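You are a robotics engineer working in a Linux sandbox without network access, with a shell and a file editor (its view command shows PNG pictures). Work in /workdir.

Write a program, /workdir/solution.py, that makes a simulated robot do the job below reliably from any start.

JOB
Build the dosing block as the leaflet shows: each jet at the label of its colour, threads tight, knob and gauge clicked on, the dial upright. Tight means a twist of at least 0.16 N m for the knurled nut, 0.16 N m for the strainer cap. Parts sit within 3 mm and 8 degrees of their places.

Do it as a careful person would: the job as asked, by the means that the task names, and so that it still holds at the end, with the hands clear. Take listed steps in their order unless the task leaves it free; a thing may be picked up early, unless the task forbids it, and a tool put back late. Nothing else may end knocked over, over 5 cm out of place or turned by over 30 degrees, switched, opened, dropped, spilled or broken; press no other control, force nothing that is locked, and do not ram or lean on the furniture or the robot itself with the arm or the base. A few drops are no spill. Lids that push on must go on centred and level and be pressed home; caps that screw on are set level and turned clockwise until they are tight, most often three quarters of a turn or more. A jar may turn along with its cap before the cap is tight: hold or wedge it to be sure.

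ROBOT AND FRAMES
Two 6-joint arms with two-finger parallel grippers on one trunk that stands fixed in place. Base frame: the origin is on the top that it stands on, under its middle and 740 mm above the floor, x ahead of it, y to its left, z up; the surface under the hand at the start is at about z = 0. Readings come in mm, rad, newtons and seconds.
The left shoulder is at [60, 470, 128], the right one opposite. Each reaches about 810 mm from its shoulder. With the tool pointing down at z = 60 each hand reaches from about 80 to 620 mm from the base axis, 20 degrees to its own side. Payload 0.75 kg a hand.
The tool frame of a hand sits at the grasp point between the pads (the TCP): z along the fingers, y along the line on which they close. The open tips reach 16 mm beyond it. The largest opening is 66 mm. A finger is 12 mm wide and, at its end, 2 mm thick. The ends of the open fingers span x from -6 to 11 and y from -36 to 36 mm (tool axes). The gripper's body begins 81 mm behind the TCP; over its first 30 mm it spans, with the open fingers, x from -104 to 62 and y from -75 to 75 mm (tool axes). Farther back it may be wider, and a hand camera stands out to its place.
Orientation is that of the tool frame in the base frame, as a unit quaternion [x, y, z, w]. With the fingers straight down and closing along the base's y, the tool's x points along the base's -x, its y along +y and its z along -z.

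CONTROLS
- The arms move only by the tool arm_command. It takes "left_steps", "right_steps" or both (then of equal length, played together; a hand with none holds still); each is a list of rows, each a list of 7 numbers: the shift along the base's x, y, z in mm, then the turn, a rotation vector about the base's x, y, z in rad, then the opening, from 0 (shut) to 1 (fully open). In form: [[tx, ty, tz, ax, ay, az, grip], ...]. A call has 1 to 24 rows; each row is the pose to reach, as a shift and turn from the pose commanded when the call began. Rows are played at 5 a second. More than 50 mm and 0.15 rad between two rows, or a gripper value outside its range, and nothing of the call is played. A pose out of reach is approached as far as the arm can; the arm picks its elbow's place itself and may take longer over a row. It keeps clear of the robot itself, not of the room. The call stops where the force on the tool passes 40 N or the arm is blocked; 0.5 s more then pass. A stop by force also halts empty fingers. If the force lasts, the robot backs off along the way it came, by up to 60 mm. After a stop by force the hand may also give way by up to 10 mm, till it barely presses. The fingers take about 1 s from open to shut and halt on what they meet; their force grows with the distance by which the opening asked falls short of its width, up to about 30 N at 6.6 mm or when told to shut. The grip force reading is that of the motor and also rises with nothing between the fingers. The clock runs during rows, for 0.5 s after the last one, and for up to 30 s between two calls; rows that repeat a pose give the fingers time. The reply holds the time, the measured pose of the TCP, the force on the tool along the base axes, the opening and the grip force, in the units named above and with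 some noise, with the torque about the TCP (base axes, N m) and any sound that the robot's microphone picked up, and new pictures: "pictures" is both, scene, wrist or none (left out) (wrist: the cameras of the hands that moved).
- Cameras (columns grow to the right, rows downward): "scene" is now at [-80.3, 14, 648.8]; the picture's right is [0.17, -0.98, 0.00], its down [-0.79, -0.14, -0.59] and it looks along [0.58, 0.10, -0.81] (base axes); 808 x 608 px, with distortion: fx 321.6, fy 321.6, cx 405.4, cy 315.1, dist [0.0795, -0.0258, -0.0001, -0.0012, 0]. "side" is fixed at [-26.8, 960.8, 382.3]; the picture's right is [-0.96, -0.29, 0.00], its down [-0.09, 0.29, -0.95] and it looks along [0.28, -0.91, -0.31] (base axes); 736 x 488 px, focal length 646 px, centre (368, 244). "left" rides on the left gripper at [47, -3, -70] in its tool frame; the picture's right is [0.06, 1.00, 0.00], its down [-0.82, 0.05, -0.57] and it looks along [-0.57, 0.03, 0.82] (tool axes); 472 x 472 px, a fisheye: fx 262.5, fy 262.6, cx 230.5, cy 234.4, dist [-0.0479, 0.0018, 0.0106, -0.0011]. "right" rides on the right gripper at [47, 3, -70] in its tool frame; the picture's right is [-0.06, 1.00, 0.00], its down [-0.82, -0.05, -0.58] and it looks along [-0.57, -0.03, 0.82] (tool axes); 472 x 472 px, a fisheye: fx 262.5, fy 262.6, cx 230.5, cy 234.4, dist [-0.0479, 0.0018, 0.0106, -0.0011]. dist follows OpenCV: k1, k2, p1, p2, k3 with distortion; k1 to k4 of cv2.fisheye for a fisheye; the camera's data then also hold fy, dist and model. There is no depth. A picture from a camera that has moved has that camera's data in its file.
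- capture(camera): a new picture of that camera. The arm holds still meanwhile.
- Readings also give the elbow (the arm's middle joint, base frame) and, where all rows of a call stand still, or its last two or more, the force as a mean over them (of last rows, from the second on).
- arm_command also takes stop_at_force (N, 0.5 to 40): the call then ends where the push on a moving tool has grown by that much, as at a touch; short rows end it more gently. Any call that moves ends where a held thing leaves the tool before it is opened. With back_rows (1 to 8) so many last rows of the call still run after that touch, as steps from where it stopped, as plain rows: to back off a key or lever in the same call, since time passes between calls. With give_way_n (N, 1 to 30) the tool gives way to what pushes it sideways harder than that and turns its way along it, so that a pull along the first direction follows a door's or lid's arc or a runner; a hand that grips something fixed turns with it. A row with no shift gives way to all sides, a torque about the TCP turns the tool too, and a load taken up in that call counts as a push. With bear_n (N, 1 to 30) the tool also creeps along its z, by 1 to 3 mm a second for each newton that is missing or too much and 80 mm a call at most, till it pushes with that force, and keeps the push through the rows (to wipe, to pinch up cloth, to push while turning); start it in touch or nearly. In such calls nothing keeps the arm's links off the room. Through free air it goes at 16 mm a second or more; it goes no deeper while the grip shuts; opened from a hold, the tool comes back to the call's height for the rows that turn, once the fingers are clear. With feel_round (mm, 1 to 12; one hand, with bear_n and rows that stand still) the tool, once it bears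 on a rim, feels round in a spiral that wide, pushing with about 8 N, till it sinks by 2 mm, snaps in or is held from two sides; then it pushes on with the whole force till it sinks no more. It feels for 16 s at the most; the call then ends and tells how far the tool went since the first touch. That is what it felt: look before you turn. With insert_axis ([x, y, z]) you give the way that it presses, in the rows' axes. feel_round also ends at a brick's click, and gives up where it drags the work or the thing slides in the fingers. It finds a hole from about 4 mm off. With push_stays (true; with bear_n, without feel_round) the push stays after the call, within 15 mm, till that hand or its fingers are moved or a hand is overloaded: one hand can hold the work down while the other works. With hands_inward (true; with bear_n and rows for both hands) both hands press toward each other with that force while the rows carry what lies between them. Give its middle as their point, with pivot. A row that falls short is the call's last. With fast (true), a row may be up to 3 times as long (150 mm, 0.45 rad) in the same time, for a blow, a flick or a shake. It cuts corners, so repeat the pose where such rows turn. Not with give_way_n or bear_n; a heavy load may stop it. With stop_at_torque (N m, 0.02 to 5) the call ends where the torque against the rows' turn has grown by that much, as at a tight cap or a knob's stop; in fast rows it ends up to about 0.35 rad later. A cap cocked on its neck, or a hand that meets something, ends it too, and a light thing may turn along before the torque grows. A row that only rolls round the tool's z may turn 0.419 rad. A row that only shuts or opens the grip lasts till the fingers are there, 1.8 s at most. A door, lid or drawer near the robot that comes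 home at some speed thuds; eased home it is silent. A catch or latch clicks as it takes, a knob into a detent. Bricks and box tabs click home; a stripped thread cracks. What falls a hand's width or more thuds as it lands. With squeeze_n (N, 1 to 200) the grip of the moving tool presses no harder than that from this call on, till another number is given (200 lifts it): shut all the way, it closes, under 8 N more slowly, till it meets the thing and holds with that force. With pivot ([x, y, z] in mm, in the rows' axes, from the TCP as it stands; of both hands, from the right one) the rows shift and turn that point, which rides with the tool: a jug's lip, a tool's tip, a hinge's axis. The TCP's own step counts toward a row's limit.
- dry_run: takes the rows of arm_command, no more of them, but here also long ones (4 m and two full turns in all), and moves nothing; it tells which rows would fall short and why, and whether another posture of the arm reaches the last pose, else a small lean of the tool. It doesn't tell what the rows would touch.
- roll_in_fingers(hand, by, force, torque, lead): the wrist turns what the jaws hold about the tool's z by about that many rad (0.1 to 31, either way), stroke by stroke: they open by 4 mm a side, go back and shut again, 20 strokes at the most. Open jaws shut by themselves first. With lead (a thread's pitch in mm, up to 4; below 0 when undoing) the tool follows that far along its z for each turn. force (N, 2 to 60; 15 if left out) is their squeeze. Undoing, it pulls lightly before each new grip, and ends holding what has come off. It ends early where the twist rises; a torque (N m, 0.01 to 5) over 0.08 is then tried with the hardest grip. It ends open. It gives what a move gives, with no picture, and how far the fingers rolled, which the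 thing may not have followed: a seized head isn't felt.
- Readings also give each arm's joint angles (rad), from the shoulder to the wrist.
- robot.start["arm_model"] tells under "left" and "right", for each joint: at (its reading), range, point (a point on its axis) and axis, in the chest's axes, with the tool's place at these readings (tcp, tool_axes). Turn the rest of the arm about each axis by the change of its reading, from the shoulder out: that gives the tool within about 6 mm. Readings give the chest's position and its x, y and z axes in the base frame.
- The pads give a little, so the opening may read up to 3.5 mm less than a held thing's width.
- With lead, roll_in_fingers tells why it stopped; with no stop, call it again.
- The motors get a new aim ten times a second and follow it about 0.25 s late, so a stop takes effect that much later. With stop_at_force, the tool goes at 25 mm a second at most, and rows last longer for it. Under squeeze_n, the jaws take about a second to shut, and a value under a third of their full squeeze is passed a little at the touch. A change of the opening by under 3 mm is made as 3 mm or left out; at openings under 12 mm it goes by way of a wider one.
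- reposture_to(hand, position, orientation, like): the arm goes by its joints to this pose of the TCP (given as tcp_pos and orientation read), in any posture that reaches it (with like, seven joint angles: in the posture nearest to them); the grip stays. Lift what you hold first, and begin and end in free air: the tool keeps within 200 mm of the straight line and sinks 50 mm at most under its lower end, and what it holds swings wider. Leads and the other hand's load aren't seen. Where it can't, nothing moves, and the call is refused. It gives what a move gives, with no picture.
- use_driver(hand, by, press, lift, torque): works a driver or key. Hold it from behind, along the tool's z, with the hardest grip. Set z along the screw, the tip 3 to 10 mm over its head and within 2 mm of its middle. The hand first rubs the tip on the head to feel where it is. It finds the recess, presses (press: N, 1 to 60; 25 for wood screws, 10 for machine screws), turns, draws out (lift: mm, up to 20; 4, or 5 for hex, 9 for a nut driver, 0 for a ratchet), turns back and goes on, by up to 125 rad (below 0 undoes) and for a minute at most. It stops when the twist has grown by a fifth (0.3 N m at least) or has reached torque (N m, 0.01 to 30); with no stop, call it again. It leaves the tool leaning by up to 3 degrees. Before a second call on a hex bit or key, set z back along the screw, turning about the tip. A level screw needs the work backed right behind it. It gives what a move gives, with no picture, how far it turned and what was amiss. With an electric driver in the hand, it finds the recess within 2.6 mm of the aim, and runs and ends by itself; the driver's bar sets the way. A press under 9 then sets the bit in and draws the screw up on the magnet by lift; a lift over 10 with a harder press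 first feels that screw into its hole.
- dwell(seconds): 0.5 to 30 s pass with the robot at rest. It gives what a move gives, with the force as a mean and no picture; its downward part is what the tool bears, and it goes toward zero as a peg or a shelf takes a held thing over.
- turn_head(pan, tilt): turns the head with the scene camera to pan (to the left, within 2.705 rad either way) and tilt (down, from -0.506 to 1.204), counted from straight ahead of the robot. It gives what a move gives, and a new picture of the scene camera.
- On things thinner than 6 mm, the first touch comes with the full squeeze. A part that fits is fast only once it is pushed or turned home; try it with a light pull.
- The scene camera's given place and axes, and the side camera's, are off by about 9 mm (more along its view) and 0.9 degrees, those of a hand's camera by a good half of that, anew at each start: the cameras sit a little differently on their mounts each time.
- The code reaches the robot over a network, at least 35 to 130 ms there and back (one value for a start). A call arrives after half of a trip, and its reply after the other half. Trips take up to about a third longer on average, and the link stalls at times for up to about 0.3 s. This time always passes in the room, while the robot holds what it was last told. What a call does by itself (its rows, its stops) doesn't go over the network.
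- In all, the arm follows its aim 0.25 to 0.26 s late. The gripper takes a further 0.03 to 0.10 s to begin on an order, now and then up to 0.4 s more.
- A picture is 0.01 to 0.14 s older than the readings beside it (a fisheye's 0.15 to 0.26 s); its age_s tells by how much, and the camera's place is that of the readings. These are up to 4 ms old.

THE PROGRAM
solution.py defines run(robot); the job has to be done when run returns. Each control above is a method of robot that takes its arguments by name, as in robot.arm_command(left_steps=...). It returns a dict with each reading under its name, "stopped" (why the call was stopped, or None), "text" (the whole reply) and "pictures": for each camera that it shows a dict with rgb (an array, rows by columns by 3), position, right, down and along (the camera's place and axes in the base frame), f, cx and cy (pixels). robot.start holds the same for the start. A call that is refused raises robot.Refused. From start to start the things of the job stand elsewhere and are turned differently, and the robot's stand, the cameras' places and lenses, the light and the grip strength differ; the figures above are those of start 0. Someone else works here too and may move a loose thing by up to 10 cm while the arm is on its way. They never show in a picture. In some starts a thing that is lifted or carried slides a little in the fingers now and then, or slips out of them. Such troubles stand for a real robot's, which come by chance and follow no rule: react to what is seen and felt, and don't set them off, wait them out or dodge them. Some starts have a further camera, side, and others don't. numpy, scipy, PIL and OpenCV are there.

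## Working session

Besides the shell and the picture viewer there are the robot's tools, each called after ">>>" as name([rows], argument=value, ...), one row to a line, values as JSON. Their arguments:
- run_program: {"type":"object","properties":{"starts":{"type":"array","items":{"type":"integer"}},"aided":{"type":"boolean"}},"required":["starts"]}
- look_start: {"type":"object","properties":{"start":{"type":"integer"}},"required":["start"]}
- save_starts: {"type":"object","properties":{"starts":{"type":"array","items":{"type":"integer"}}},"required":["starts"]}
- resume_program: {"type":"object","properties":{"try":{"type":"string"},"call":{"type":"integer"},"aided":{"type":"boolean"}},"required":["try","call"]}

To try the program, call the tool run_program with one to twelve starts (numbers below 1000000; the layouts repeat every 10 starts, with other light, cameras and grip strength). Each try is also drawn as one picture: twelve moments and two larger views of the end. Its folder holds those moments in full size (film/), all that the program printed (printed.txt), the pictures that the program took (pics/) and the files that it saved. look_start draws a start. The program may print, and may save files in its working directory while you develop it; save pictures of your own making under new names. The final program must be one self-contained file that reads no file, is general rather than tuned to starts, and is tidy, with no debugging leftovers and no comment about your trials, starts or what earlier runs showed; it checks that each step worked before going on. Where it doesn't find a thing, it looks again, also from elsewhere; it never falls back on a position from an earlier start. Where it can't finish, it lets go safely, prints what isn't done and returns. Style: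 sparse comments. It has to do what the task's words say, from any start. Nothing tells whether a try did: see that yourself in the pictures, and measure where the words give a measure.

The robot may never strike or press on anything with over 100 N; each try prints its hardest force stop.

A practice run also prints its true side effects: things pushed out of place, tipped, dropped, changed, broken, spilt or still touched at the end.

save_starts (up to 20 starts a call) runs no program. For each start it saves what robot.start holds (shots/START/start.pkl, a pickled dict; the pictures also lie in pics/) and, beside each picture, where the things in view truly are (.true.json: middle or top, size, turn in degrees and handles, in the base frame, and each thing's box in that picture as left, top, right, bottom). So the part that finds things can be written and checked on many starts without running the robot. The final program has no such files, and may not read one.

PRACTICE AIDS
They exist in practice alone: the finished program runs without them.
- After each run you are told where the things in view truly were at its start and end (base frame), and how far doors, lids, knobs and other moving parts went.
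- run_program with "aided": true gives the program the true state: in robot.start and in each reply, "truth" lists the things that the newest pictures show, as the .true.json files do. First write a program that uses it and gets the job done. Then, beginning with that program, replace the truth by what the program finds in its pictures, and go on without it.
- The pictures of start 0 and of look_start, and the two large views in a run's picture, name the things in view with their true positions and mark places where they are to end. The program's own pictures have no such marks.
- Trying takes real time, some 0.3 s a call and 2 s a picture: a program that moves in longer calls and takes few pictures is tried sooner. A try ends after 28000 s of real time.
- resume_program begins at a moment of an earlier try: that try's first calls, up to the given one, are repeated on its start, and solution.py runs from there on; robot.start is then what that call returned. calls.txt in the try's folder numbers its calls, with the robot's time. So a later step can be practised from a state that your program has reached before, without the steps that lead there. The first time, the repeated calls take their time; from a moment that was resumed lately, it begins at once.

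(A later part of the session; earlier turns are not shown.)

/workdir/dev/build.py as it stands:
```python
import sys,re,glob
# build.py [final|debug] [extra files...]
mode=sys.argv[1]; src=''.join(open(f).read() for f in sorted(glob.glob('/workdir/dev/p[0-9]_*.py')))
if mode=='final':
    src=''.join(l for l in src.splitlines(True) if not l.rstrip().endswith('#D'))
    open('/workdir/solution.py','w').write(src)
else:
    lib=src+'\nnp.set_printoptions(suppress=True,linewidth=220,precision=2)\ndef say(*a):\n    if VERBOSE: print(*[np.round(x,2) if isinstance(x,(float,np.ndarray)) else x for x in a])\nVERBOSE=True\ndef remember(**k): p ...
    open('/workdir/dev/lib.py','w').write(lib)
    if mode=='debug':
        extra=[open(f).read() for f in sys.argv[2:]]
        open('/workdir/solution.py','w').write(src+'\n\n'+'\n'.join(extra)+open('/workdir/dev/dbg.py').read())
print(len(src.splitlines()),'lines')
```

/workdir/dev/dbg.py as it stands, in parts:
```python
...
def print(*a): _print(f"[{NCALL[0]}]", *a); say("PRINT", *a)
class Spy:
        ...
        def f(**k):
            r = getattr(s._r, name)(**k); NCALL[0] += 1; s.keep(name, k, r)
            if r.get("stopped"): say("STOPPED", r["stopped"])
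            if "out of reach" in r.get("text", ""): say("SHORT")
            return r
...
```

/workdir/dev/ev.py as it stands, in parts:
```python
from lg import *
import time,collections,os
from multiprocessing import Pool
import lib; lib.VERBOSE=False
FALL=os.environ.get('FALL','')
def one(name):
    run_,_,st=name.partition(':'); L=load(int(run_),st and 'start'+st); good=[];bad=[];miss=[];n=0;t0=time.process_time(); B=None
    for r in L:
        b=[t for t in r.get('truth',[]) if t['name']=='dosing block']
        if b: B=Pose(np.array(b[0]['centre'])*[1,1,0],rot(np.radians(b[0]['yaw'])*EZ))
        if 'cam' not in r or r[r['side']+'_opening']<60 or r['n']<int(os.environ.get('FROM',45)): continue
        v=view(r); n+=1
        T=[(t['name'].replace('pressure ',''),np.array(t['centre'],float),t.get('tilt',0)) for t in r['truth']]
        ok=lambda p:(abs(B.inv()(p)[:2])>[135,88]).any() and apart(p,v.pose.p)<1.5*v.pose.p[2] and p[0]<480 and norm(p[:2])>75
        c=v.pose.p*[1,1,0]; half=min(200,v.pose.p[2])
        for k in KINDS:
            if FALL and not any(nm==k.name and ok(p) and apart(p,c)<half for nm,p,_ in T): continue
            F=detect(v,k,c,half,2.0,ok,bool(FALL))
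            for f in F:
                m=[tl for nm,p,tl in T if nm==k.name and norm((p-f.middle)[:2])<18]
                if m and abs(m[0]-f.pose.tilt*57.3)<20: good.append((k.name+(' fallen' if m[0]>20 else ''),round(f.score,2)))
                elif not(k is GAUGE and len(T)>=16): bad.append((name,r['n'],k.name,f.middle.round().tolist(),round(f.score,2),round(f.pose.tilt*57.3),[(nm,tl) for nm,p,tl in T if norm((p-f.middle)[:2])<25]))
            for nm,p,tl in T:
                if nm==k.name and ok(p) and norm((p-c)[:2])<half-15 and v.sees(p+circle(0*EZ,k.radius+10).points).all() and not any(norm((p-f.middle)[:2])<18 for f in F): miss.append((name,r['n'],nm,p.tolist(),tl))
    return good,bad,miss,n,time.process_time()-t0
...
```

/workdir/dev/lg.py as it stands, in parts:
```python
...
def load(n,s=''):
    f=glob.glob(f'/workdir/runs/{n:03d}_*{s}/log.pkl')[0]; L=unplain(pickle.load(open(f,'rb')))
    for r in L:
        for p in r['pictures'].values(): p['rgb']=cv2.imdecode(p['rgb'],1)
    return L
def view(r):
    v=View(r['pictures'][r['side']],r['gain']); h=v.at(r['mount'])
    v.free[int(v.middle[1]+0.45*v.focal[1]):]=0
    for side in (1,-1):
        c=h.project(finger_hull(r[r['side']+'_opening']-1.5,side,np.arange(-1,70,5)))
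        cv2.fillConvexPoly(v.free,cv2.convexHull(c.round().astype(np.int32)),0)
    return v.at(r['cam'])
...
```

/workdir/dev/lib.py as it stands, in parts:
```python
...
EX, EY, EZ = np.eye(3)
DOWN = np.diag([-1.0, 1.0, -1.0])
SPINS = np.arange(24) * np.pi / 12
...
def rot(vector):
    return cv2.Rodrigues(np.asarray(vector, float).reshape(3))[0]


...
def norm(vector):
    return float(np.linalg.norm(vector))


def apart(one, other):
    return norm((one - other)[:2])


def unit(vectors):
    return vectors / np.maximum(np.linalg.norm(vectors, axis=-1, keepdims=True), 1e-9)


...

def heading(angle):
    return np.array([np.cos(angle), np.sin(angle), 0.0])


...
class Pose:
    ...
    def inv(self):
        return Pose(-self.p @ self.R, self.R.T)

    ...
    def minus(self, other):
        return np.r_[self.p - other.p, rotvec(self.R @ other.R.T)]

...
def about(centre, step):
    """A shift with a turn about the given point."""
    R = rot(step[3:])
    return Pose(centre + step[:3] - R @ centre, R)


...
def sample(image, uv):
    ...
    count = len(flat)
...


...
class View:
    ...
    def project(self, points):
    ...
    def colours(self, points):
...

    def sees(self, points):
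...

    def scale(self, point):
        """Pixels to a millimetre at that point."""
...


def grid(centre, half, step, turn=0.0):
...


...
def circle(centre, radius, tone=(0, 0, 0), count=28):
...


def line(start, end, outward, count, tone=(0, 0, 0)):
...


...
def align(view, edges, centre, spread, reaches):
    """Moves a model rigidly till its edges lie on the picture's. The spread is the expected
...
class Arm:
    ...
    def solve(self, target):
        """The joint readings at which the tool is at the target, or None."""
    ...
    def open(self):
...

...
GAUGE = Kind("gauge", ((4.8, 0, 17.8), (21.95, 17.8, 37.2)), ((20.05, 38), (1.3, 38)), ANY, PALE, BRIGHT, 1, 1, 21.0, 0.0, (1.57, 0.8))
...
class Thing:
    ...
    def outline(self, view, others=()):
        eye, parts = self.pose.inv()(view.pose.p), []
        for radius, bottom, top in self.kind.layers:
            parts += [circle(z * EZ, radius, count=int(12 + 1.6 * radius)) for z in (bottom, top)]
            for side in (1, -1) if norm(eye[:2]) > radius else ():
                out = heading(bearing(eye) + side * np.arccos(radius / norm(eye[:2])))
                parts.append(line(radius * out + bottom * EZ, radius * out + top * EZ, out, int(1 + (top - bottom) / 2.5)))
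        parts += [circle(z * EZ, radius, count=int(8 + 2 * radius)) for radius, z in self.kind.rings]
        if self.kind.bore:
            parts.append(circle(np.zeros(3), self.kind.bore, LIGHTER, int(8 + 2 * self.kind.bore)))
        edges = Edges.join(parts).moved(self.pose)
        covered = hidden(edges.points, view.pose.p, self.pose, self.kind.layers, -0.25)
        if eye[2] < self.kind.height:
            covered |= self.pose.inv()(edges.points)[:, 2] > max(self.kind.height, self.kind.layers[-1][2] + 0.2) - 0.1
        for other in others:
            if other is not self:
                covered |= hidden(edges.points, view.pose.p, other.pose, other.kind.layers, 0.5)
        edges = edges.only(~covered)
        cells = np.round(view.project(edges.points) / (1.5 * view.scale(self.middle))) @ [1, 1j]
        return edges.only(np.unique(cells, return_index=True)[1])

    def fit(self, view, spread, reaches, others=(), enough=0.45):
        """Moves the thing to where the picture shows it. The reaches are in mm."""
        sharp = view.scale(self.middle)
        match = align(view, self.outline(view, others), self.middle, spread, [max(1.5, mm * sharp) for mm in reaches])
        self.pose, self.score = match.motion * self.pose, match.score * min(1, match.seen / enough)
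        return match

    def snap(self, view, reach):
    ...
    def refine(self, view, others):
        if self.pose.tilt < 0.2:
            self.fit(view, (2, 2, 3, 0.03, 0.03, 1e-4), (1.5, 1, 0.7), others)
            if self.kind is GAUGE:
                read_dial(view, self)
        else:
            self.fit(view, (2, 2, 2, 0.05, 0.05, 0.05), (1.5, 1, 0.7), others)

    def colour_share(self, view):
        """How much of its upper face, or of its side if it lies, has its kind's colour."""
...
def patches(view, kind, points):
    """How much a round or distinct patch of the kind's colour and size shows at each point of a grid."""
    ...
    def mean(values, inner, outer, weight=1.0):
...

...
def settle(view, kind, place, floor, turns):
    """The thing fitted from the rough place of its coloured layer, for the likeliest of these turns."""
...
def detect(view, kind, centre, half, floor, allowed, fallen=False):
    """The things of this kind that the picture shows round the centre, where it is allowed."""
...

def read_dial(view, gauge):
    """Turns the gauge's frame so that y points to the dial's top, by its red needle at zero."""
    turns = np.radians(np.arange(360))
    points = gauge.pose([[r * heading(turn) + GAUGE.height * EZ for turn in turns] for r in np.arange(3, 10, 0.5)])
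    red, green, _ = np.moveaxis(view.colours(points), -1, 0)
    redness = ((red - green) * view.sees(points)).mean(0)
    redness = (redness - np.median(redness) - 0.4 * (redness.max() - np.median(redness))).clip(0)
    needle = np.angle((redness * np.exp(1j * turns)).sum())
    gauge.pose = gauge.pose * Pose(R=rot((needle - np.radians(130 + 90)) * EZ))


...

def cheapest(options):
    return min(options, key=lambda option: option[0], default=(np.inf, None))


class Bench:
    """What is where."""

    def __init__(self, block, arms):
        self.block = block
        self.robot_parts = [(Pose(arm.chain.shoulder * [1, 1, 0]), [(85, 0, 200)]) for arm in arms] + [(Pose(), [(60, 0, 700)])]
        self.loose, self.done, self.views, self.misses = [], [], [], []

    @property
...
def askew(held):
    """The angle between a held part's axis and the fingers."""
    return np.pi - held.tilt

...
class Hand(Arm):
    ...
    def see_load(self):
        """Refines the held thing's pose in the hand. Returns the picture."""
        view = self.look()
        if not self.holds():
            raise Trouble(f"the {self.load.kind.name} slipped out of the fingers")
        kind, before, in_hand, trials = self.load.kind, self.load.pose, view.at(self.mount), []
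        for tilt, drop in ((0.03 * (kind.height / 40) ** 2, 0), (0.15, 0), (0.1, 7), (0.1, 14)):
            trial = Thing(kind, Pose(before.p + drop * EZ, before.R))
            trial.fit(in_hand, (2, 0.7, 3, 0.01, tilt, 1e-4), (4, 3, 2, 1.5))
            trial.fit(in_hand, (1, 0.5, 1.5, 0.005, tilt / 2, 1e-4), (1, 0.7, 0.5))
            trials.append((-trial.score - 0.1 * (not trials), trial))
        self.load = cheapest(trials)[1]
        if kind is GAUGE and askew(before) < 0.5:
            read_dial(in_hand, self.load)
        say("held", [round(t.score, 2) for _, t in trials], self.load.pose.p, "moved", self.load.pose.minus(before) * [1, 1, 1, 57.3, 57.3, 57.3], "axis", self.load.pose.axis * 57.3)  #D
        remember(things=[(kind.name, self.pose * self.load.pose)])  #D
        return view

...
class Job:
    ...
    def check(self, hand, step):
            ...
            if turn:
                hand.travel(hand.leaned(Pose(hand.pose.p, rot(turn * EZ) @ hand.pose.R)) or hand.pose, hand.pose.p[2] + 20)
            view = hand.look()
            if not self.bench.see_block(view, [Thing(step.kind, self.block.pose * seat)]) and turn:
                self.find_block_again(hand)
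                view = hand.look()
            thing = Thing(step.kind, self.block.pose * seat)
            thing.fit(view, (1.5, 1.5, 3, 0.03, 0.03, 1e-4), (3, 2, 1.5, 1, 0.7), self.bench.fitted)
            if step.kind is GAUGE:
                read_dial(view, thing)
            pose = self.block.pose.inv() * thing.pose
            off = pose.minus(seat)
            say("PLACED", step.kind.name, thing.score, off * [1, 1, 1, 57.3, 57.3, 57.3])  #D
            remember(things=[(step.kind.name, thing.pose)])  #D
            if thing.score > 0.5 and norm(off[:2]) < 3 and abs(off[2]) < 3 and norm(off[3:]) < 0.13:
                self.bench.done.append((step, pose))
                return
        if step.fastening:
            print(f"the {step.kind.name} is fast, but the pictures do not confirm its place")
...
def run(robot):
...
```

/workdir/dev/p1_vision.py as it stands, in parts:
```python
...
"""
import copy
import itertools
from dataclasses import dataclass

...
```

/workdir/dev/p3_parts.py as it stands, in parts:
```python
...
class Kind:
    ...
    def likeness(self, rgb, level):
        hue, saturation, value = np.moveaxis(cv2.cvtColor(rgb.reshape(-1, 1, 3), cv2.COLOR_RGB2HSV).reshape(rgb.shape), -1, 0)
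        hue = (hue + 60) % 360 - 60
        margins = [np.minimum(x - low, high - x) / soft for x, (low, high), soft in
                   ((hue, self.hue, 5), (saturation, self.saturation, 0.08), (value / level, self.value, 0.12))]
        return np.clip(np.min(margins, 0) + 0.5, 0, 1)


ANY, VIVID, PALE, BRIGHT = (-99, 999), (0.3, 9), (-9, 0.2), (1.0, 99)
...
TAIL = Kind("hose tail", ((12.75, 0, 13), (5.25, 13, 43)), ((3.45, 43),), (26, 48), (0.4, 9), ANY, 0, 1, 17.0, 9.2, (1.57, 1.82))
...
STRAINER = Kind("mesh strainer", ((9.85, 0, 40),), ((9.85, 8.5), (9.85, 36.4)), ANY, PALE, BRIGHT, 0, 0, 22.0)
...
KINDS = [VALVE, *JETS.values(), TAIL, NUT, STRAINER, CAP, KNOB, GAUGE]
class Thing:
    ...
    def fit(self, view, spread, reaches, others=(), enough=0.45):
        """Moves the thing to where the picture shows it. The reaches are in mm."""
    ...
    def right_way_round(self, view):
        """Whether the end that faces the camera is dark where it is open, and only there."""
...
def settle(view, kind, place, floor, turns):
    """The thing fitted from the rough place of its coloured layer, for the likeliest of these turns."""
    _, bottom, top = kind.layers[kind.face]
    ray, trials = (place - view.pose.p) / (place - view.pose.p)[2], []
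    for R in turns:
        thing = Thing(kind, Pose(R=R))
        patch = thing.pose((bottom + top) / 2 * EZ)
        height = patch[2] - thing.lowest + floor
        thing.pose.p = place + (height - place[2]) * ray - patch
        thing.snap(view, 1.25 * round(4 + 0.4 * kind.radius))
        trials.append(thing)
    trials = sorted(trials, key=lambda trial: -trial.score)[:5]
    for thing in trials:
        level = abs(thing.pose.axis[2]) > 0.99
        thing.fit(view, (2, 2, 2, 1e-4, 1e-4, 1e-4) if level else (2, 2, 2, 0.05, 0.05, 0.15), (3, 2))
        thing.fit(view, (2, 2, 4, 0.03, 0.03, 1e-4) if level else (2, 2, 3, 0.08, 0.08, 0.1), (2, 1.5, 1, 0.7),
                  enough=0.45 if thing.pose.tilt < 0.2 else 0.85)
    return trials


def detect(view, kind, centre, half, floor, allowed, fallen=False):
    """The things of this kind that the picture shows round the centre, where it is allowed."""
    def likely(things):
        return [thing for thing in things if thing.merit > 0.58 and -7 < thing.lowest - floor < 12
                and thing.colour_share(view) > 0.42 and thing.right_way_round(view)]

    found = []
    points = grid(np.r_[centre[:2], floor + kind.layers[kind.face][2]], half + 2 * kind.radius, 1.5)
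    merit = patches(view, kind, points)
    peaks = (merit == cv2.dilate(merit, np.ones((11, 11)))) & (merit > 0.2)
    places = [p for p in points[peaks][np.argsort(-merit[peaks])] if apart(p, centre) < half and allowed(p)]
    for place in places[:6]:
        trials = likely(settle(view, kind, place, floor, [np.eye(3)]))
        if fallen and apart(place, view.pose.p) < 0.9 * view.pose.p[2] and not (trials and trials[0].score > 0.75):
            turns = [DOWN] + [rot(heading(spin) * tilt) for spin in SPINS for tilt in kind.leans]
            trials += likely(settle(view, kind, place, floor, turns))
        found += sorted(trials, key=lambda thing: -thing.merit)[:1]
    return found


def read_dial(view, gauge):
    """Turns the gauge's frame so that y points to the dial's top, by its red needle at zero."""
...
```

View /tmp/a.png

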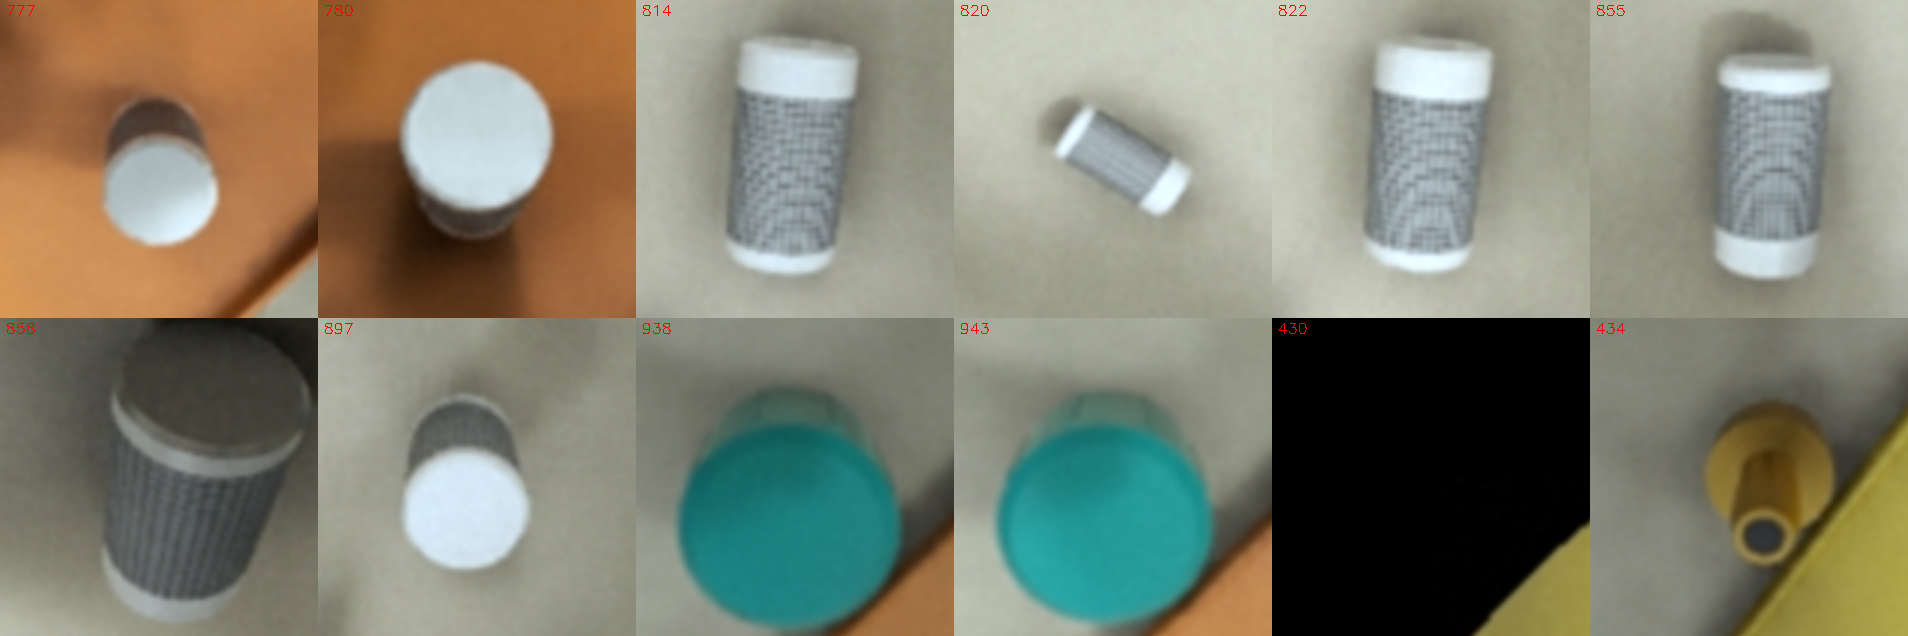

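```bash
cd /workdir/dev; python - <<'E'
s=open('p3_parts.py').read()
old=s[s.index("def read_dial"):]
new='''def dial_print(blur):
    """The ink on the gauge's dial, at two pixels to a millimetre."""
    def at(radius, mark):
        return np.round(200 + 10 * radius * heading(np.radians(222 - 22 * mark))[:2] * [1, -1]).astype(int)

    ink = np.zeros((401, 401), np.uint8)
    for mark in range(13):
        cv2.line(ink, at(16.1, mark), at(18.5, mark), 255, 6)
    for text, middle in [(str(bar), at(11.6, 2 * bar)) for bar in range(7)] + [("bar", np.array([200, 306]))]:
        size = np.array(cv2.getTextSize(text, cv2.FONT_HERSHEY_SIMPLEX, 2, 1)[0])
        cv2.putText(ink, text, middle - size * [1, -1] // 2, cv2.FONT_HERSHEY_SIMPLEX, 2, 255, 8)
    cv2.line(ink, at(0, 0), at(14, 0), 255, 10)
    cv2.circle(ink, at(0, 0), 16, 255, -1)
    return cv2.GaussianBlur(ink.astype(np.float32), (0, 0), 10 * blur)[::-5, ::5]


def standard(values):
    return unit(values - values.mean())


def match_dial(view, pose, spread, reach):
    """The gauge's pose by the print on its dial, with y toward the dial's top, and how well that matches."""
    top, sharp = GAUGE.height * EZ, view.scale(pose(GAUGE.height * EZ))
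    kernel = cv2.getStructuringElement(cv2.MORPH_ELLIPSE, (2 * int(1.5 * sharp + 2) + 1,) * 2)
    marks = cv2.morphologyEx(np.log(view.rgb[..., 1] + 20), cv2.MORPH_BLACKHAT, kernel)
    marks = np.sqrt(cv2.GaussianBlur(marks, (0, 0), 0.35 * sharp) + 0.02)
    ink, points = np.sqrt(dial_print(np.hypot(0.45, 1.1 / sharp)) + 20), grid(top, 20, 0.5)
    inside = np.linalg.norm(points[..., :2], axis=-1) < 19
    model = np.zeros(ink.shape, np.float32)
    model[inside] = standard(ink[inside])

    patch, options = sample(marks, view.project(pose(grid(top, 20 + reach, 0.5)))), []
    for degrees in range(0, 360, 5):
        turned = cv2.warpAffine(model, cv2.getRotationMatrix2D((40, 40), -degrees, 1), model.shape)
        _, score, _, corner = cv2.minMaxLoc(cv2.matchTemplate(patch, turned, cv2.TM_CCORR))
        options.append((-score, Pose([*(np.array(corner) / 2 - reach), 0], rot(np.radians(degrees) * EZ))))
    pose = pose * cheapest(options)[1]

    def moved(x):
        return about(pose(top), x * np.r_[spread[:5], 0] + np.r_[0, 0, 0, 0.1 * x[5] * pose.axis]) * pose

    def misfit(x):
        return standard(sample(marks, view.project(moved(x)(points[inside])))) - model[inside]

    x, steps = np.zeros(6), np.diag(np.minimum(np.r_[0.15, 0.15, 0.5, 0.02, 0.02, 0.01] / np.r_[spread[:5], 0.1], 1))
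    for _ in range(6):
        slope = np.array([(misfit(x + step) - misfit(x - step)) / (2 * step.sum()) for step in steps]).T
        x = np.linalg.solve(slope.T @ slope + 0.002 * np.eye(6), slope.T @ (slope @ x - misfit(x)))
    return moved(x), 1 - norm(misfit(x)) ** 2 / 2
'''
s=s.replace(old,new)
s=s.replace("""        sharp = view.scale(self.middle)
        match = align(""","""        if self.kind is GAUGE and unit(view.pose.p - self.middle) @ self.pose.axis > 0.4:
            self.pose, self.score = match_dial(view, self.pose, spread, round(2 * reaches[0]))
            return
        sharp = view.scale(self.middle)
        match = align(""")
s=s.replace("""match.seen / enough)
        return match
""","""match.seen / enough)
""")
s=s.replace("""            if self.kind is GAUGE:
                read_dial(view, self)
""","")
s=s.replace("count=int(8 + 2 * radius)) for radius, z in self.kind.rings","count=int(8 + radius)) for radius, z in self.kind.rings")
open('p3_parts.py','w').write(s)
s=open('p4_job.py').read()
ch=s[s.index("def cheapest"):s.index("class Bench")]
s=s.replace(ch,"")
s=s.replace("""        if kind is GAUGE and askew(before) < 0.5:
            read_dial(in_hand, self.load)
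""","")
s=s.replace("""            if step.kind is GAUGE:
                read_dial(view, thing)
""","")
open('p4_job.py','w').write(s)
s=open('p1_vision.py').read()
s=s.replace("def heading(angle)",ch+"def heading(angle)")
open('p1_vision.py','w').write(s)
E
python build.py lib; cat > t3.py <<'E'
from lg import *
import lib,time; lib.VERBOSE=False
ims=[]
for st in (20,21,24,27):
    L=load(21,f'start{st}')
    rs=[r for r in L if 'cam' in r and r.get('things') and r['things'][0][0]=='gauge']
    for r in rs:
        v=view(r); p=r['things'][0][1]; t0=time.time()
        q,s=match_dial(v,p,(2,2,4,.03,.03,1e-4),4)
        print(st,r['n'],r[r['side']+'_opening'],round(s,2),q(38*EZ),q(38*EZ)-p(38*EZ),q.minus(p)[3:]*57.3,round(q.tilt*57.3,1), (r['block'].inv()*q).p if 'block' in r else '')
        if r is rs[-2]:
            g=grid(np.array([0,0,38.]),20,0.1)[::-1]; im=v.colours(q(g)); im[...,0]=im[...,0]*.6+cv2.resize(dial_print(.2)[::-1],(401,401))*.5; ims.append(im)
print(time.time()-t0)
cv2.imwrite('/tmp/a.png',np.hstack(ims).clip(0,255).astype('u1')[...,::-1])
E
python t3.py
```

```text
1612 lines
20 1014 66.0 0.95 [ 131.83 -184.94   38.6 ] [ 0.23 -0.14 -0.61] [-1.36 -0.96 -1.02] 1.4 
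20 1025 44.7 0.95 [136.76 -64.68  79.75] [ 0.33  0.04 -0.87] [ 0.13 -1.23 -0.23] 0.6 
20 1046 66.0 0.94 [139.23 -68.03  39.62] [ 0.17 -0.44 -0.47] [ 1.62 -0.08 -0.93] 0.9 
20 1048 66.0 0.95 [139.22 -68.25  39.38] [-0.36 -0.46 -1.69] [-0.49  2.44 -0.18] 1.0 
20 1059 44.8 0.94 [221.91 124.74 110.98] [-0.58 -0.76 -1.83] [-0.91  2.29  1.34] 3.3 [ 77.93 -35.04  74.21]
20 1081 65.8 0.95 [223.16 123.86  72.88] [-0.28 -0.53 -1.63] [-0.17  1.89 -0.74] 1.1 [ 75.71 -36.08  34.79]
21 1069 66.0 0.95 [ 183.27 -289.19   38.09] [ 0.51  0.47 -1.27] [ 0.57  1.21 -1.56] 1.2 
21 1080 44.5 0.95 [207.88   5.98  78.22] [ 0.6   0.91 -1.78] [ 1.51  0.94 -3.44] 1.1 
21 1101 66.0 0.95 [202.43   9.92  37.55] [ 0.39 -0.03 -1.06] [-0.82 -0.56 -0.96] 1.4 
21 1112 44.6 0.83 [330.08  27.76 106.63] [ 0.22 -0.26 -1.35] [-1.85  0.25  3.18] 1.2 [ 71.83 -32.21  68.73]
21 1144 65.6 0.94 [326.73  25.22  73.01] [ 0.24 -0.05 -1.29] [-0.49 -1.77  1.11] 1.0 [ 75.48 -35.63  35.08]
24 1040 65.9 0.95 [ 248.51 -254.03   42.19] [ 0.62  0.06 -1.87] [ 1.14 -1.63 -0.85] 1.0 
24 1051 44.2 0.94 [135.2  -74.38  74.75] [ 0.67  0.78 -2.06] [ 2.38 -1.82 -2.13] 4.1 
24 1072 65.9 0.94 [134.04 -83.2   37.57] [ 0.52 -0.62 -1.76] [-0.57  1.22 -1.29] 1.2 
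24 1074 65.9 0.95 [133.67 -83.02  38.08] [-0.02 -0.25 -1.1 ] [-1.08  0.6  -0.59] 1.7 
24 1086 44.5 0.82 [350.01  77.09 104.47] [ 0.61 -0.05 -2.12] [ 0.59 -2.49  3.87] 2.3 [ 72.26 -33.23  66.55]
24 1117 65.9 0.94 [354.14  75.16  72.72] [ 0.31  0.18 -1.39] [ 1.06 -1.63  0.52] 1.3 [ 75.2  -34.94  35.17]
27 1135 65.8 0.96 [ 279.54 -266.96   41.63] [-0.14 -0.15 -0.72] [-0.66  1.34  0.26] 1.4 
27 1146 44.7 0.92 [198.61   8.02  78.3 ] [-0.15  0.19 -1.44] [0.51 0.86 1.82] 1.0 
27 1164 66.0 0.95 [192.84   6.08  36.98] [-0.06 -0.69 -1.14] [ 0.74 -1.5  -1.43] 1.4 
27 1167 66.0 0.92 [192.85   6.29  37.24] [-0.39  0.29 -2.07] [-0.52  1.31  0.58] 1.9 
27 1179 44.7 0.94 [303.05  -3.14  94.86] [-0.06 -0.56 -1.56] [-2.05 -0.17  2.44] 1.2 [ 74.11 -33.46  56.93]
27 1222 65.6 0.94 [300.85  -5.32  72.21] [ 0.29 -0.08 -0.61] [ 0.63 -1.55 -1.03] 1.6 [ 75.99 -35.3   34.86]
0.08517599105834961
```

View /tmp/a.png

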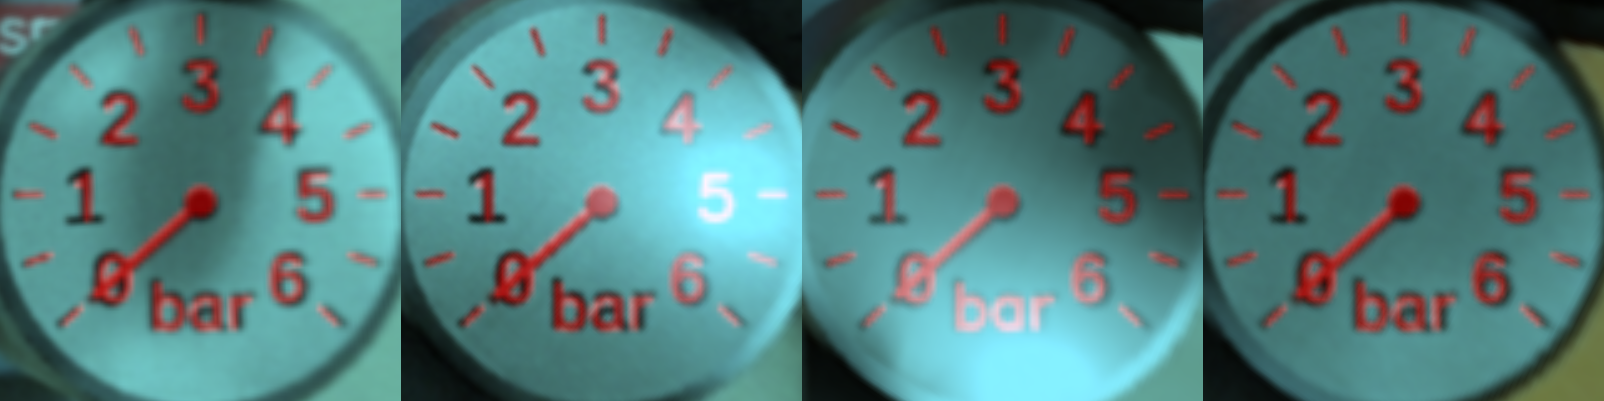

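```bash
cd /workdir/dev; cat > t3.py <<'E'
from lg import *
import lib,time; lib.VERBOSE=False
from multiprocessing import Pool
def one(a):
    st,P,lo=a; L=load(21,f'start{st}'); P=np.array([*P,22.]); good=[];miss=[];bad=[]; t0=time.process_time(); n=0
    for r in L:
        if 'cam' not in r or r[r['side']+'_opening']<60 or r['n']<lo or r['n']>lo+190: continue
        v=view(r); c=v.pose.p*[1,1,0]; ok=lambda p:apart(p,v.pose.p)<1.5*v.pose.p[2]
        F=detect(v,GAUGE,c,250,2.0,ok,True)+detect(v,GAUGE,c,250,33.0,ok,True); n+=1
        g=[f for f in F if apart(f.middle,P)<15 and f.pose.tilt<.2]
        good+=[[*f.middle,f.score,f.pose.tilt*57] for f in g[:1]]
        bad+=[(r['n'],f.middle.round().tolist(),round(f.score,2),round(f.pose.tilt*57)) for f in F if f not in g]
        if not g and ok(P) and apart(P,c)<240 and v.sees(P+circle(19*EZ,22).points).all(): miss.append((r['n'],round(apart(P,c))))
    good=np.array(good)
    return f"{st} {len(good)} mean {good.mean(0)} sd {good.std(0)} min {good[:,3].min():.2f}\n  miss {miss}\n  bad {len(bad)} {bad[:6]} {(time.process_time()-t0)/n:.2f}"
for x in Pool(2).map(one,[(22,(129,-80),1060),(23,(262,-224),1032),(25,(256,-190),1090),(26,(252,-215),1020),(28,(252,-229),1080)]): print(x)
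E
python t3.py
```

```text
Still running in the background as job /tmp/bash_jobs.1000/5fc1e64139b0 (pid 4658).
```

```bash
ps aux --sort=-%cpu | head -5 | cut -c1-150; free -m; cat /tmp/bash_jobs.1000/5fc1e64139b0/stdout /tmp/bash_jobs.1000/5fc1e64139b0/stderr | tail
```

```text
USER       PID %CPU %MEM    VSZ   RSS TTY      STAT START   TIME COMMAND
root         1  0.4  0.3  65428 13308 ?        S<Ll 16:49   1:13 /process_api --firecracker-init --addr 0.0.0.0:2024 --max-ws-buffer-size 32768 --bloc
root      2344  0.4  0.0      0     0 ?        I    18:09   0:50 [kdamond.0]
               total        used        free      shared  buff/cache   available
Mem:            3984         937        2876          13         410        3047
Swap:              0           0           0
```

```bash
kill -- -$(cat /tmp/bash_jobs.1000/5fc1e64139b0/pid); cd /workdir/dev; python - <<'E'
s=open('p3_parts.py').read()
old=s[s.index("def dial_print"):]
new='''def standard(values):
    return unit(values - values.mean())


DIAL = np.linalg.norm(grid(np.zeros(3), 20, 0.5), axis=-1) < 19


@functools.cache
def dial_print(blur, degrees):
    """The ink on the gauge's dial, at two pixels to a millimetre."""
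    def at(radius, mark):
        return np.round(200 + 10 * radius * heading(np.radians(222 - 22 * mark))[:2] * [1, -1]).astype(int)

    ink = np.zeros((401, 401), np.uint8)
    for mark in range(13):
        cv2.line(ink, at(16.1, mark), at(18.5, mark), 255, 6)
    for text, middle in [(str(bar), at(11.6, 2 * bar)) for bar in range(7)] + [("bar", np.array([200, 306]))]:
        size = np.array(cv2.getTextSize(text, cv2.FONT_HERSHEY_SIMPLEX, 2, 1)[0])
        cv2.putText(ink, text, middle - size * [1, -1] // 2, cv2.FONT_HERSHEY_SIMPLEX, 2, 255, 8)
    cv2.line(ink, at(0, 0), at(14, 0), 255, 10)
    cv2.circle(ink, at(0, 0), 16, 255, -1)
    ink = cv2.warpAffine(ink, cv2.getRotationMatrix2D((200, 200), degrees, 1), ink.shape)
    ink = np.sqrt(cv2.GaussianBlur(ink.astype(np.float32), (0, 0), 10 * blur)[::-5, ::5] + 20)
    ink[DIAL], ink[~DIAL] = standard(ink[DIAL]), 0
    return ink


def match_dial(view, pose, spread, reach):
    """The gauge's pose by the print on its dial, with y toward the dial's top, and how well that matches."""
    top = GAUGE.height * EZ
    blur = round(float(np.hypot(0.45, 1.1 / view.scale(pose(top)))) * 4) / 4

    def marks(pose, half=20):
        light = np.log(view.colours(pose(grid(top, half, 0.5)))[..., 1] + 20)
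        dark = cv2.morphologyEx(light, cv2.MORPH_BLACKHAT, cv2.getStructuringElement(cv2.MORPH_ELLIPSE, (11, 11)))
        return np.sqrt(cv2.GaussianBlur(dark, (0, 0), 0.7) + 0.02)

    patch, options = marks(pose, 20 + reach), []
    for degrees in range(0, 360, 6):
        _, score, _, corner = cv2.minMaxLoc(cv2.matchTemplate(patch, dial_print(blur, degrees), cv2.TM_CCORR))
        options.append((-score, Pose([*(np.array(corner) / 2 - reach), 0], rot(np.radians(degrees) * EZ))))
    start, scale = pose * cheapest(options)[1], np.r_[spread[:5], 0.1]

    def moved(x):
        return about(start(top), np.r_[(x * scale)[:5], 0]) * start * Pose(R=rot(x[5] * scale[5] * EZ))

    def misfit(x):
        return standard(marks(moved(x))[DIAL]) - dial_print(blur, 0)[DIAL]

    x, steps = np.zeros(6), np.diag(np.minimum([0.15, 0.15, 0.5, 0.02, 0.02, 0.01] / scale, 1))
    if norm(misfit(x)) > 1.1:
        return pose, 0.0
    for _ in range(6):
        slope = np.array([(misfit(x + step) - misfit(x - step)) / (2 * step.sum()) for step in steps]).T
        x = np.linalg.solve(slope.T @ slope + 0.002 * np.eye(6), slope.T @ (slope @ x - misfit(x)))
    return moved(x), 1 - norm(misfit(x)) ** 2 / 2
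'''
s=s.replace(old,new)
s=s.replace("""        thing.fit(view, (2, 2, 4, 0.03, 0.03, 1e-4) if level else (2, 2, 3, 0.08, 0.08, 0.1), (2, 1.5, 1, 0.7),
                  enough=0.45 if thing.pose.tilt < 0.2 else 0.85)""","""        if thing.score > 0.2:
            thing.fit(view, (2, 2, 4, 0.03, 0.03, 1e-4) if level else (2, 2, 3, 0.08, 0.08, 0.1), (2, 1.5, 1, 0.7),
                      enough=0.45 if thing.pose.tilt < 0.2 else 0.85)""")
open('p3_parts.py','w').write(s)
s=open('p1_vision.py').read()
s=s.replace("import copy\n","import copy\nimport functools\n")
open('p1_vision.py','w').write(s)
E
python build.py lib; sed -i 's/^from lg import \*/from lg import *\ncv2.setNumThreads(1)/' t3.py; export OMP_NUM_THREADS=1 OPENBLAS_NUM_THREADS=1; time timeout 500 python t3.py
```

```text
1621 lines
real	8m20.018s
user	0m0.410s
sys	0m0.144s
```

```bash
cd /workdir/dev; pkill -f t3.py; cat > t4.py <<'E'
from lg import *
import lib,time,cProfile,pstats; lib.VERBOSE=False
L=load(21,'start23')
def go():
  for r in [r for r in L if 'cam' in r and r['n']>1032][:3]:
    v=view(r); c=v.pose.p*[1,1,0]; ok=lambda p:apart(p,v.pose.p)<1.5*v.pose.p[2]; t=time.time()
    F=detect(v,GAUGE,c,250,2.0,ok,True); print([(f.middle,f.score) for f in F],time.time()-t,flush=True)
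cProfile.run('go()','/tmp/p'); pstats.Stats('/tmp/p').sort_stats('tottime').print_stats(5)
E
timeout 200 python t4.py | tail -18 | cut -c1-170
```

```text
[] 4.224687099456787
[(array([ 263.02, -227.24,   19.87]), 0.9372995387601608)] 2.9311113357543945
[(array([ 263.93, -227.98,   19.93]), 0.939612358421634)] 2.6135284900665283
Sun Dec 27 21:25:27 2026    /tmp/p

         1938177 function calls (1938171 primitive calls) in 9.854 seconds

   Ordered by: internal time
   List reduced from 315 to 5 due to restriction <5>

   ncalls  tottime  percall  cumtime  percall filename:lineno(function)
     4260    2.837    0.001    2.837    0.001 {matchTemplate}
    14676    1.151    0.000    1.151    0.000 {method 'reduce' of 'numpy.ufunc' objects}
      753    0.782    0.001    4.192    0.006 /workdir/dev/lib.py:813(snap)
     1434    0.598    0.000    0.598    0.000 {GaussianBlur}
     7091    0.479    0.000    0.762    0.000 /workdir/dev/lib.py:147(project)
```

```bash
cd /workdir/dev; cat > t4.py <<'E'
from lg import *
import lib; lib.VERBOSE=False
for st,c,p in ((23,1036,(262,-224)),(22,1085,(129,-80)),(25,1380,(256,-190))):
    L=load(21,f'start{st}'); k=GAUGE
    r=[r for r in L if r['n']==c][0]; v=view(r); p=np.array([*p,15.])
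    print(st,v.pose.p,v.level)
    points = grid(np.r_[p[:2], 2 + k.layers[k.face][2]], 40 + 2 * k.radius, 1.5)
    merit = patches(v, k, points)
    peaks = (merit == cv2.dilate(merit, np.ones((11, 11)))) & (merit > 0.05)
    for place,m in zip(points[peaks],merit[peaks]):
        t=settle(v,k,place,2.0,[np.eye(3)])[0]
        print(' place',place,round(m,2),t.middle,round(t.score,2),round(t.lowest,1),round(t.colour_share(v),2),v.colours(t.pose([15,0,38])))
E
timeout 200 python t4.py
```

```text
23 [ 230.78 -261.05  258.21] 173.40277099609375
 place [ 346.1 -283.9   39.2] 0.2 [ 367.46 -294.91   21.  ] 0.0 2.0 0.96 [214.02 225.8  211.48]
 place [ 229.1 -267.4   39.2] 0.14 [ 226.53 -260.18   21.  ] 0.0 2.0 0.6 [174.34 177.91 161.69]
 place [ 200.6 -264.4   39.2] 0.08 [ 195.51 -249.55   21.  ] 0.0 2.0 0.64 [171.95 175.74 158.72]
 place [ 289.1 -262.9   39.2] 0.25 [ 306.68 -260.48   21.  ] 0.0 2.0 0.99 [220.18 231.83 217.25]
 place [ 305.6 -261.4   39.2] 0.29 [ 305.16 -260.17   21.  ] 0.0 2.0 0.98 [220.2  231.18 216.32]
 place [ 319.1 -261.4   39.2] 0.25 [ 306.76 -260.17   21.  ] 0.0 2.0 0.99 [219.69 231.34 217.01]
 place [ 337.1 -261.4   39.2] 0.23 [ 326.81 -258.92   21.  ] 0.0 2.0 0.95 [217.66 228.83 214.65]
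 place [ 346.1 -261.4   39.2] 0.23 [ 367.46 -261.42   21.  ] 0.0 2.0 1.0 [216.99 228.98 214.46]
 place [ 263.6 -226.9   39.2] 0.65 [ 263.8  -227.42   19.79] 0.91 0.7 0.2 [222.35 256.13 287.35]
 place [ 181.1 -214.9   39.2] 0.25 [ 190.15 -202.86   21.  ] 0.0 2.0 0.65 [142.16 142.05 126.58]
 place [ 253.1 -187.9   39.2] 0.36 [ 254.09 -187.16   21.  ] 0.0 2.0 0.3 [151.71 166.62 177.37]
 place [ 253.1 -175.9   39.2] 0.21 [ 254.09 -187.13   21.  ] 0.0 2.0 0.3 [151.82 166.74 177.48]
 place [ 188.6 -144.4   39.2] 0.27 [ 189.23 -122.98   21.  ] 0.0 2.0 1.0 [199.37 203.97 190.28]
22 [125.82 -33.24 146.75] 183.5067138671875
 place [ 153.1 -139.9   39.2] 0.25 [ 158.06 -149.52   21.  ] 0.0 2.0 0.78 [162.82 165.46 148.3 ]
 place [ 154.6 -126.4   39.2] 0.26 [ 160.95 -118.55   21.  ] 0.0 2.0 0.75 [147.5  147.71 134.57]
 place [ 129.1 -121.9   39.2] 0.11 [ 130.65 -117.4    21.  ] 0.0 2.0 1.0 [219.81 230.47 215.21]
 place [ 102.1 -114.4   39.2] 0.16 [ 104.96 -129.22   21.  ] 0.0 2.0 1.0 [206.85 214.1  199.37]
 place [ 156.1 -111.4   39.2] 0.32 [ 156.33 -127.2    21.  ] 0.0 2.0 0.95 [197.49 202.38 188.18]
 place [ 45.1 -87.4  39.2] 0.15 [ 26.57 -92.29  21.  ] 0.0 2.0 1.0 [210.42 218.71 201.14]
 place [127.6 -78.4  39.2] 0.55 [128.61 -79.77  18.35] 0.84 -0.8 0.77 [230.58 256.33 281.76]
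 place [168.1 -67.9  39.2] 0.08 [169.41 -64.78  21.  ] 0.0 2.0 0.61 [62.1  61.63 52.83]
 place [ 81.1 -63.4  39.2] 0.22 [ 90.82 -59.87  21.  ] 0.0 2.0 1.0 [195.64 202.07 189.77]
 place [136.6 -57.4  39.2] 0.12 [128.64 -79.86  18.21] 0.84 -0.9 0.77 [230.58 256.33 281.76]
 place [ 90.1 -39.4  39.2] 0.35 [ 96.88 -51.21  21.  ] 0.0 2.0 0.85 [193.13 198.22 186.42]
 place [139.6 -37.9  39.2] 0.32 [139.59 -37.07  21.  ] 0.0 2.0 0.64 [194.84 199.16 181.85]
 place [211.6 -36.4  39.2] 0.57 [205.59 -39.19  21.  ] 0.0 2.0 0.96 [227.73 237.77 221.26]
 place [ 90.1 -25.9  39.2] 0.37 [ 83.13 -28.99  21.  ] 0.0 2.0 0.75 [221.97 232.08 218.65]
 place [85.6  4.1 39.2] 0.08 [86.97 -7.53 21.  ] 0.0 2.0 0.66 [166.32 169.47 151.17]
25 [244.91 -90.29 140.43] 130.73635864257812
 place [ 256.1 -249.9   39.2] 0.29 [ 245.92 -255.19   21.  ] 0.0 2.0 0.71 [152.06 152.53 138.49]
 place [ 233.6 -248.4   39.2] 0.35 [ 235.02 -253.55   21.  ] 0.0 2.0 0.81 [154.54 155.8  140.86]
 place [ 229.1 -222.9   39.2] 0.1 [ 237.58 -245.61   21.  ] 0.0 2.0 0.75 [150.57 152.23 136.9 ]
 place [ 340.1 -221.4   39.2] 0.19 [ 332.97 -242.71   21.  ] 0.0 2.0 0.15 [33.83 31.12 28.12]
 place [ 325.1 -219.9   39.2] 0.16 [ 316.53 -234.82   21.  ] 0.0 2.0 0.22 [131.47 131.66 117.84]
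 place [ 176.6 -206.4   39.2] 0.14 [ 172.55 -202.53   21.  ] 0.0 2.0 1.0 [148.37 149.26 133.72]
 place [ 209.6 -204.9   39.2] 0.14 [ 193.72 -230.88   21.  ] 0.0 2.0 0.0 [40.29 36.2  35.  ]
 place [ 194.6 -201.9   39.2] 0.2 [ 194.78 -196.34   21.  ] 0.0 2.0 1.0 [157.76 160.05 145.14]
 place [ 191.6 -165.9   39.2] 0.96 [ 188.89 -169.92   16.95] 0.94 -2.1 1.0 [200.82 218.3  232.94]
 place [ 256.1 -149.4   39.2] 0.41 [ 248.42 -152.56   21.  ] 0.0 2.0 0.34 [135.89 148.12 156.9 ]
 place [ 196.1 -138.9   39.2] 0.14 [ 188.91 -169.91   16.97] 0.94 -2.1 1.0 [200.82 218.3  232.94]
 place [ 173.6 -123.9   39.2] 0.36 [ 161.77 -135.87   21.  ] 0.0 2.0 1.0 [152.04 154.34 139.44]
 place [ 196.1 -123.9   39.2] 0.08 [ 195.17 -118.37   21.  ] 0.0 2.0 0.42 [119.26 119.39 103.43]
 place [ 194.6 -105.9   39.2] 0.19 [181.03 -91.15  21.  ] 0.0 2.0 0.0 [0. 0. 0.]
```

```bash
cd /workdir/dev; python - <<'E'
s=open('p3_parts.py').read()
s=s.replace("""        hue, saturation, value = np.moveaxis(cv2.cvtColor(rgb.reshape(-1, 1, 3), cv2.COLOR_RGB2HSV).reshape(rgb.shape), -1, 0)
        hue = (hue + 60) % 360 - 60
""","""        hsv = cv2.cvtColor(rgb.clip(0, 235).reshape(-1, 1, 3), cv2.COLOR_RGB2HSV).reshape(rgb.shape)
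        hue, saturation, value = (hsv[..., 0] + 60) % 360 - 60, hsv[..., 1], rgb.max(-1)
""")
old=s[s.index("    found = []\n    points = grid"):s.index("def standard")]
new='''    points = grid(np.r_[centre[:2], floor + kind.layers[kind.face][2]], half + 2 * kind.radius, 1.5)
    merit = patches(view, kind, points)
    peaks = (merit == cv2.dilate(merit, np.ones((11, 11)))) & (merit > 0.2)
    places = [p for p in points[peaks][np.argsort(-merit[peaks])] if apart(p, centre) < half and allowed(p)][:6]
    trials = [likely(settle(view, kind, place, floor, [np.eye(3)])) for place in places]
    if fallen and not any(thing.score > 0.72 for things in trials for thing in things):
        turns = [rot(heading(spin) * tilt) for spin in SPINS for tilt in kind.leans] + [DOWN] * (kind not in (TAIL, STRAINER))
        for place, things in zip(places, trials):
            if apart(place, view.pose.p) < 0.9 * view.pose.p[2]:
                things += likely(settle(view, kind, place, floor, turns))
    return [max(things, key=lambda thing: thing.merit) for things in trials if things]


'''
s=s.replace(old,new)
s=s.replace("""        return [thing for thing in things if thing.merit > 0.58 and""","""        return [thing for thing in things if thing.merit > (0.5 if kind.saturation is VIVID else 0.58) and""")
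s=s.replace(""" -7 < thing.lowest - floor < 12
                and thing.colour_share(view) > 0.42 and thing.right_way_round(view)]""","""
                -7 < thing.lowest - floor < 12 and thing.colour_share(view) > 0.42 and thing.right_way_round(view)]""")
open('p3_parts.py','w').write(s)
s=open('ev.py').read()
s=s.replace("import time,collections,os","import time,collections,os\ncv2.setNumThreads(1)")
s=s.replace("        v=view(r); n+=1\n","        if r['n']%int(os.environ.get('MOD',1)): continue\n        v=view(r); n+=1\n")
s=s.replace("if FALL and not any","if FALL and k is not GAUGE and not any")
s=s.replace("elif not(k is GAUGE and len(T)>=16)","elif k is GAUGE and f.pose.tilt<.2: good.append(('gauge?',round(f.score,2)))\n                else")
s=s.replace("for k in KINDS:","for k in KINDS[:-1] if FALL=='1' else KINDS:")
open('ev.py','w').write(s)
E
python build.py lib; export OMP_NUM_THREADS=1 OPENBLAS_NUM_THREADS=1; time FALL=1 timeout 550 python ev.py 20:5 20:6 21:21 21:22 21:23 21:27 21:28 21:29 | cut -c1-150
```

```text
1620 lines
783 views 0.1609804255542784 s each
blue jet 15 [0.82 0.82 0.95]
blue jet fallen 12 [0.71 0.72 0.87]
check valve 49 [0.78 0.85 0.92]
flow knob 149 [0.58 0.68 0.88]
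green jet 28 [0.78 0.86 0.92]
hose tail 82 [0.58 0.64 0.77]
knurled nut 144 [0.73 0.83 0.92]
mesh strainer 33 [0.59 0.73 0.84]
mesh strainer fallen 3 [0.7  0.72 0.8 ]
red jet 32 [0.72 0.8  0.91]
strainer cap 47 [0.6  0.74 0.87]
strainer cap fallen 75 [0.62 0.69 0.78]
BAD 4
20:5 48 mesh strainer [323.0, -51.0, 13.0] 0.69 87 [('mesh strainer', 0)]
20:5 257 blue jet [367.0, 218.0, 11.0] 0.65 1 [('blue jet', 90)]
21:27 49 mesh strainer [333.0, -106.0, 13.0] 0.66 89 [('mesh strainer', 0)]
21:27 49 mesh strainer [280.0, -278.0, 23.0] 0.6 2 []
MISS 37
20:5 99 mesh strainer [330.0, -65.0, 24.0] 0
20:5 135 mesh strainer [330.0, -65.0, 24.0] 0
20:5 169 mesh strainer [330.0, -65.0, 24.0] 0
20:5 212 mesh strainer [330.0, -65.0, 24.0] 0
20:5 330 mesh strainer [330.0, -65.0, 24.0] 0
20:5 334 hose tail [248.0, 400.0, 26.0] 0
20:5 362 mesh strainer [330.0, -65.0, 24.0] 0
20:5 408 mesh strainer [330.0, -65.0, 24.0] 0
20:5 440 mesh strainer [330.0, -65.0, 24.0] 0
20:5 476 mesh strainer [330.0, -65.0, 24.0] 0
20:5 636 mesh strainer [330.0, -65.0, 24.0] 0
20:5 763 mesh strainer [330.0, -65.0, 24.0] 0
20:5 911 mesh strainer [330.0, -65.0, 24.0] 0
20:6 514 mesh strainer [330.0, -115.0, 24.0] 0
20:6 659 mesh strainer [330.0, -115.0, 24.0] 0
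20:6 996 flow knob [163.0, -161.0, 11.0] 0
21:21 239 hose tail [237.0, 403.0, 26.0] 0
21:21 636 mesh strainer [330.0, -115.0, 24.0] 0
21:21 771 mesh strainer [330.0, -115.0, 24.0] 0
21:21 814 mesh strainer [145.0, 147.0, 10.0] 91
real	1m11.493s
user	2m11.223s
sys	0m2.977s
```

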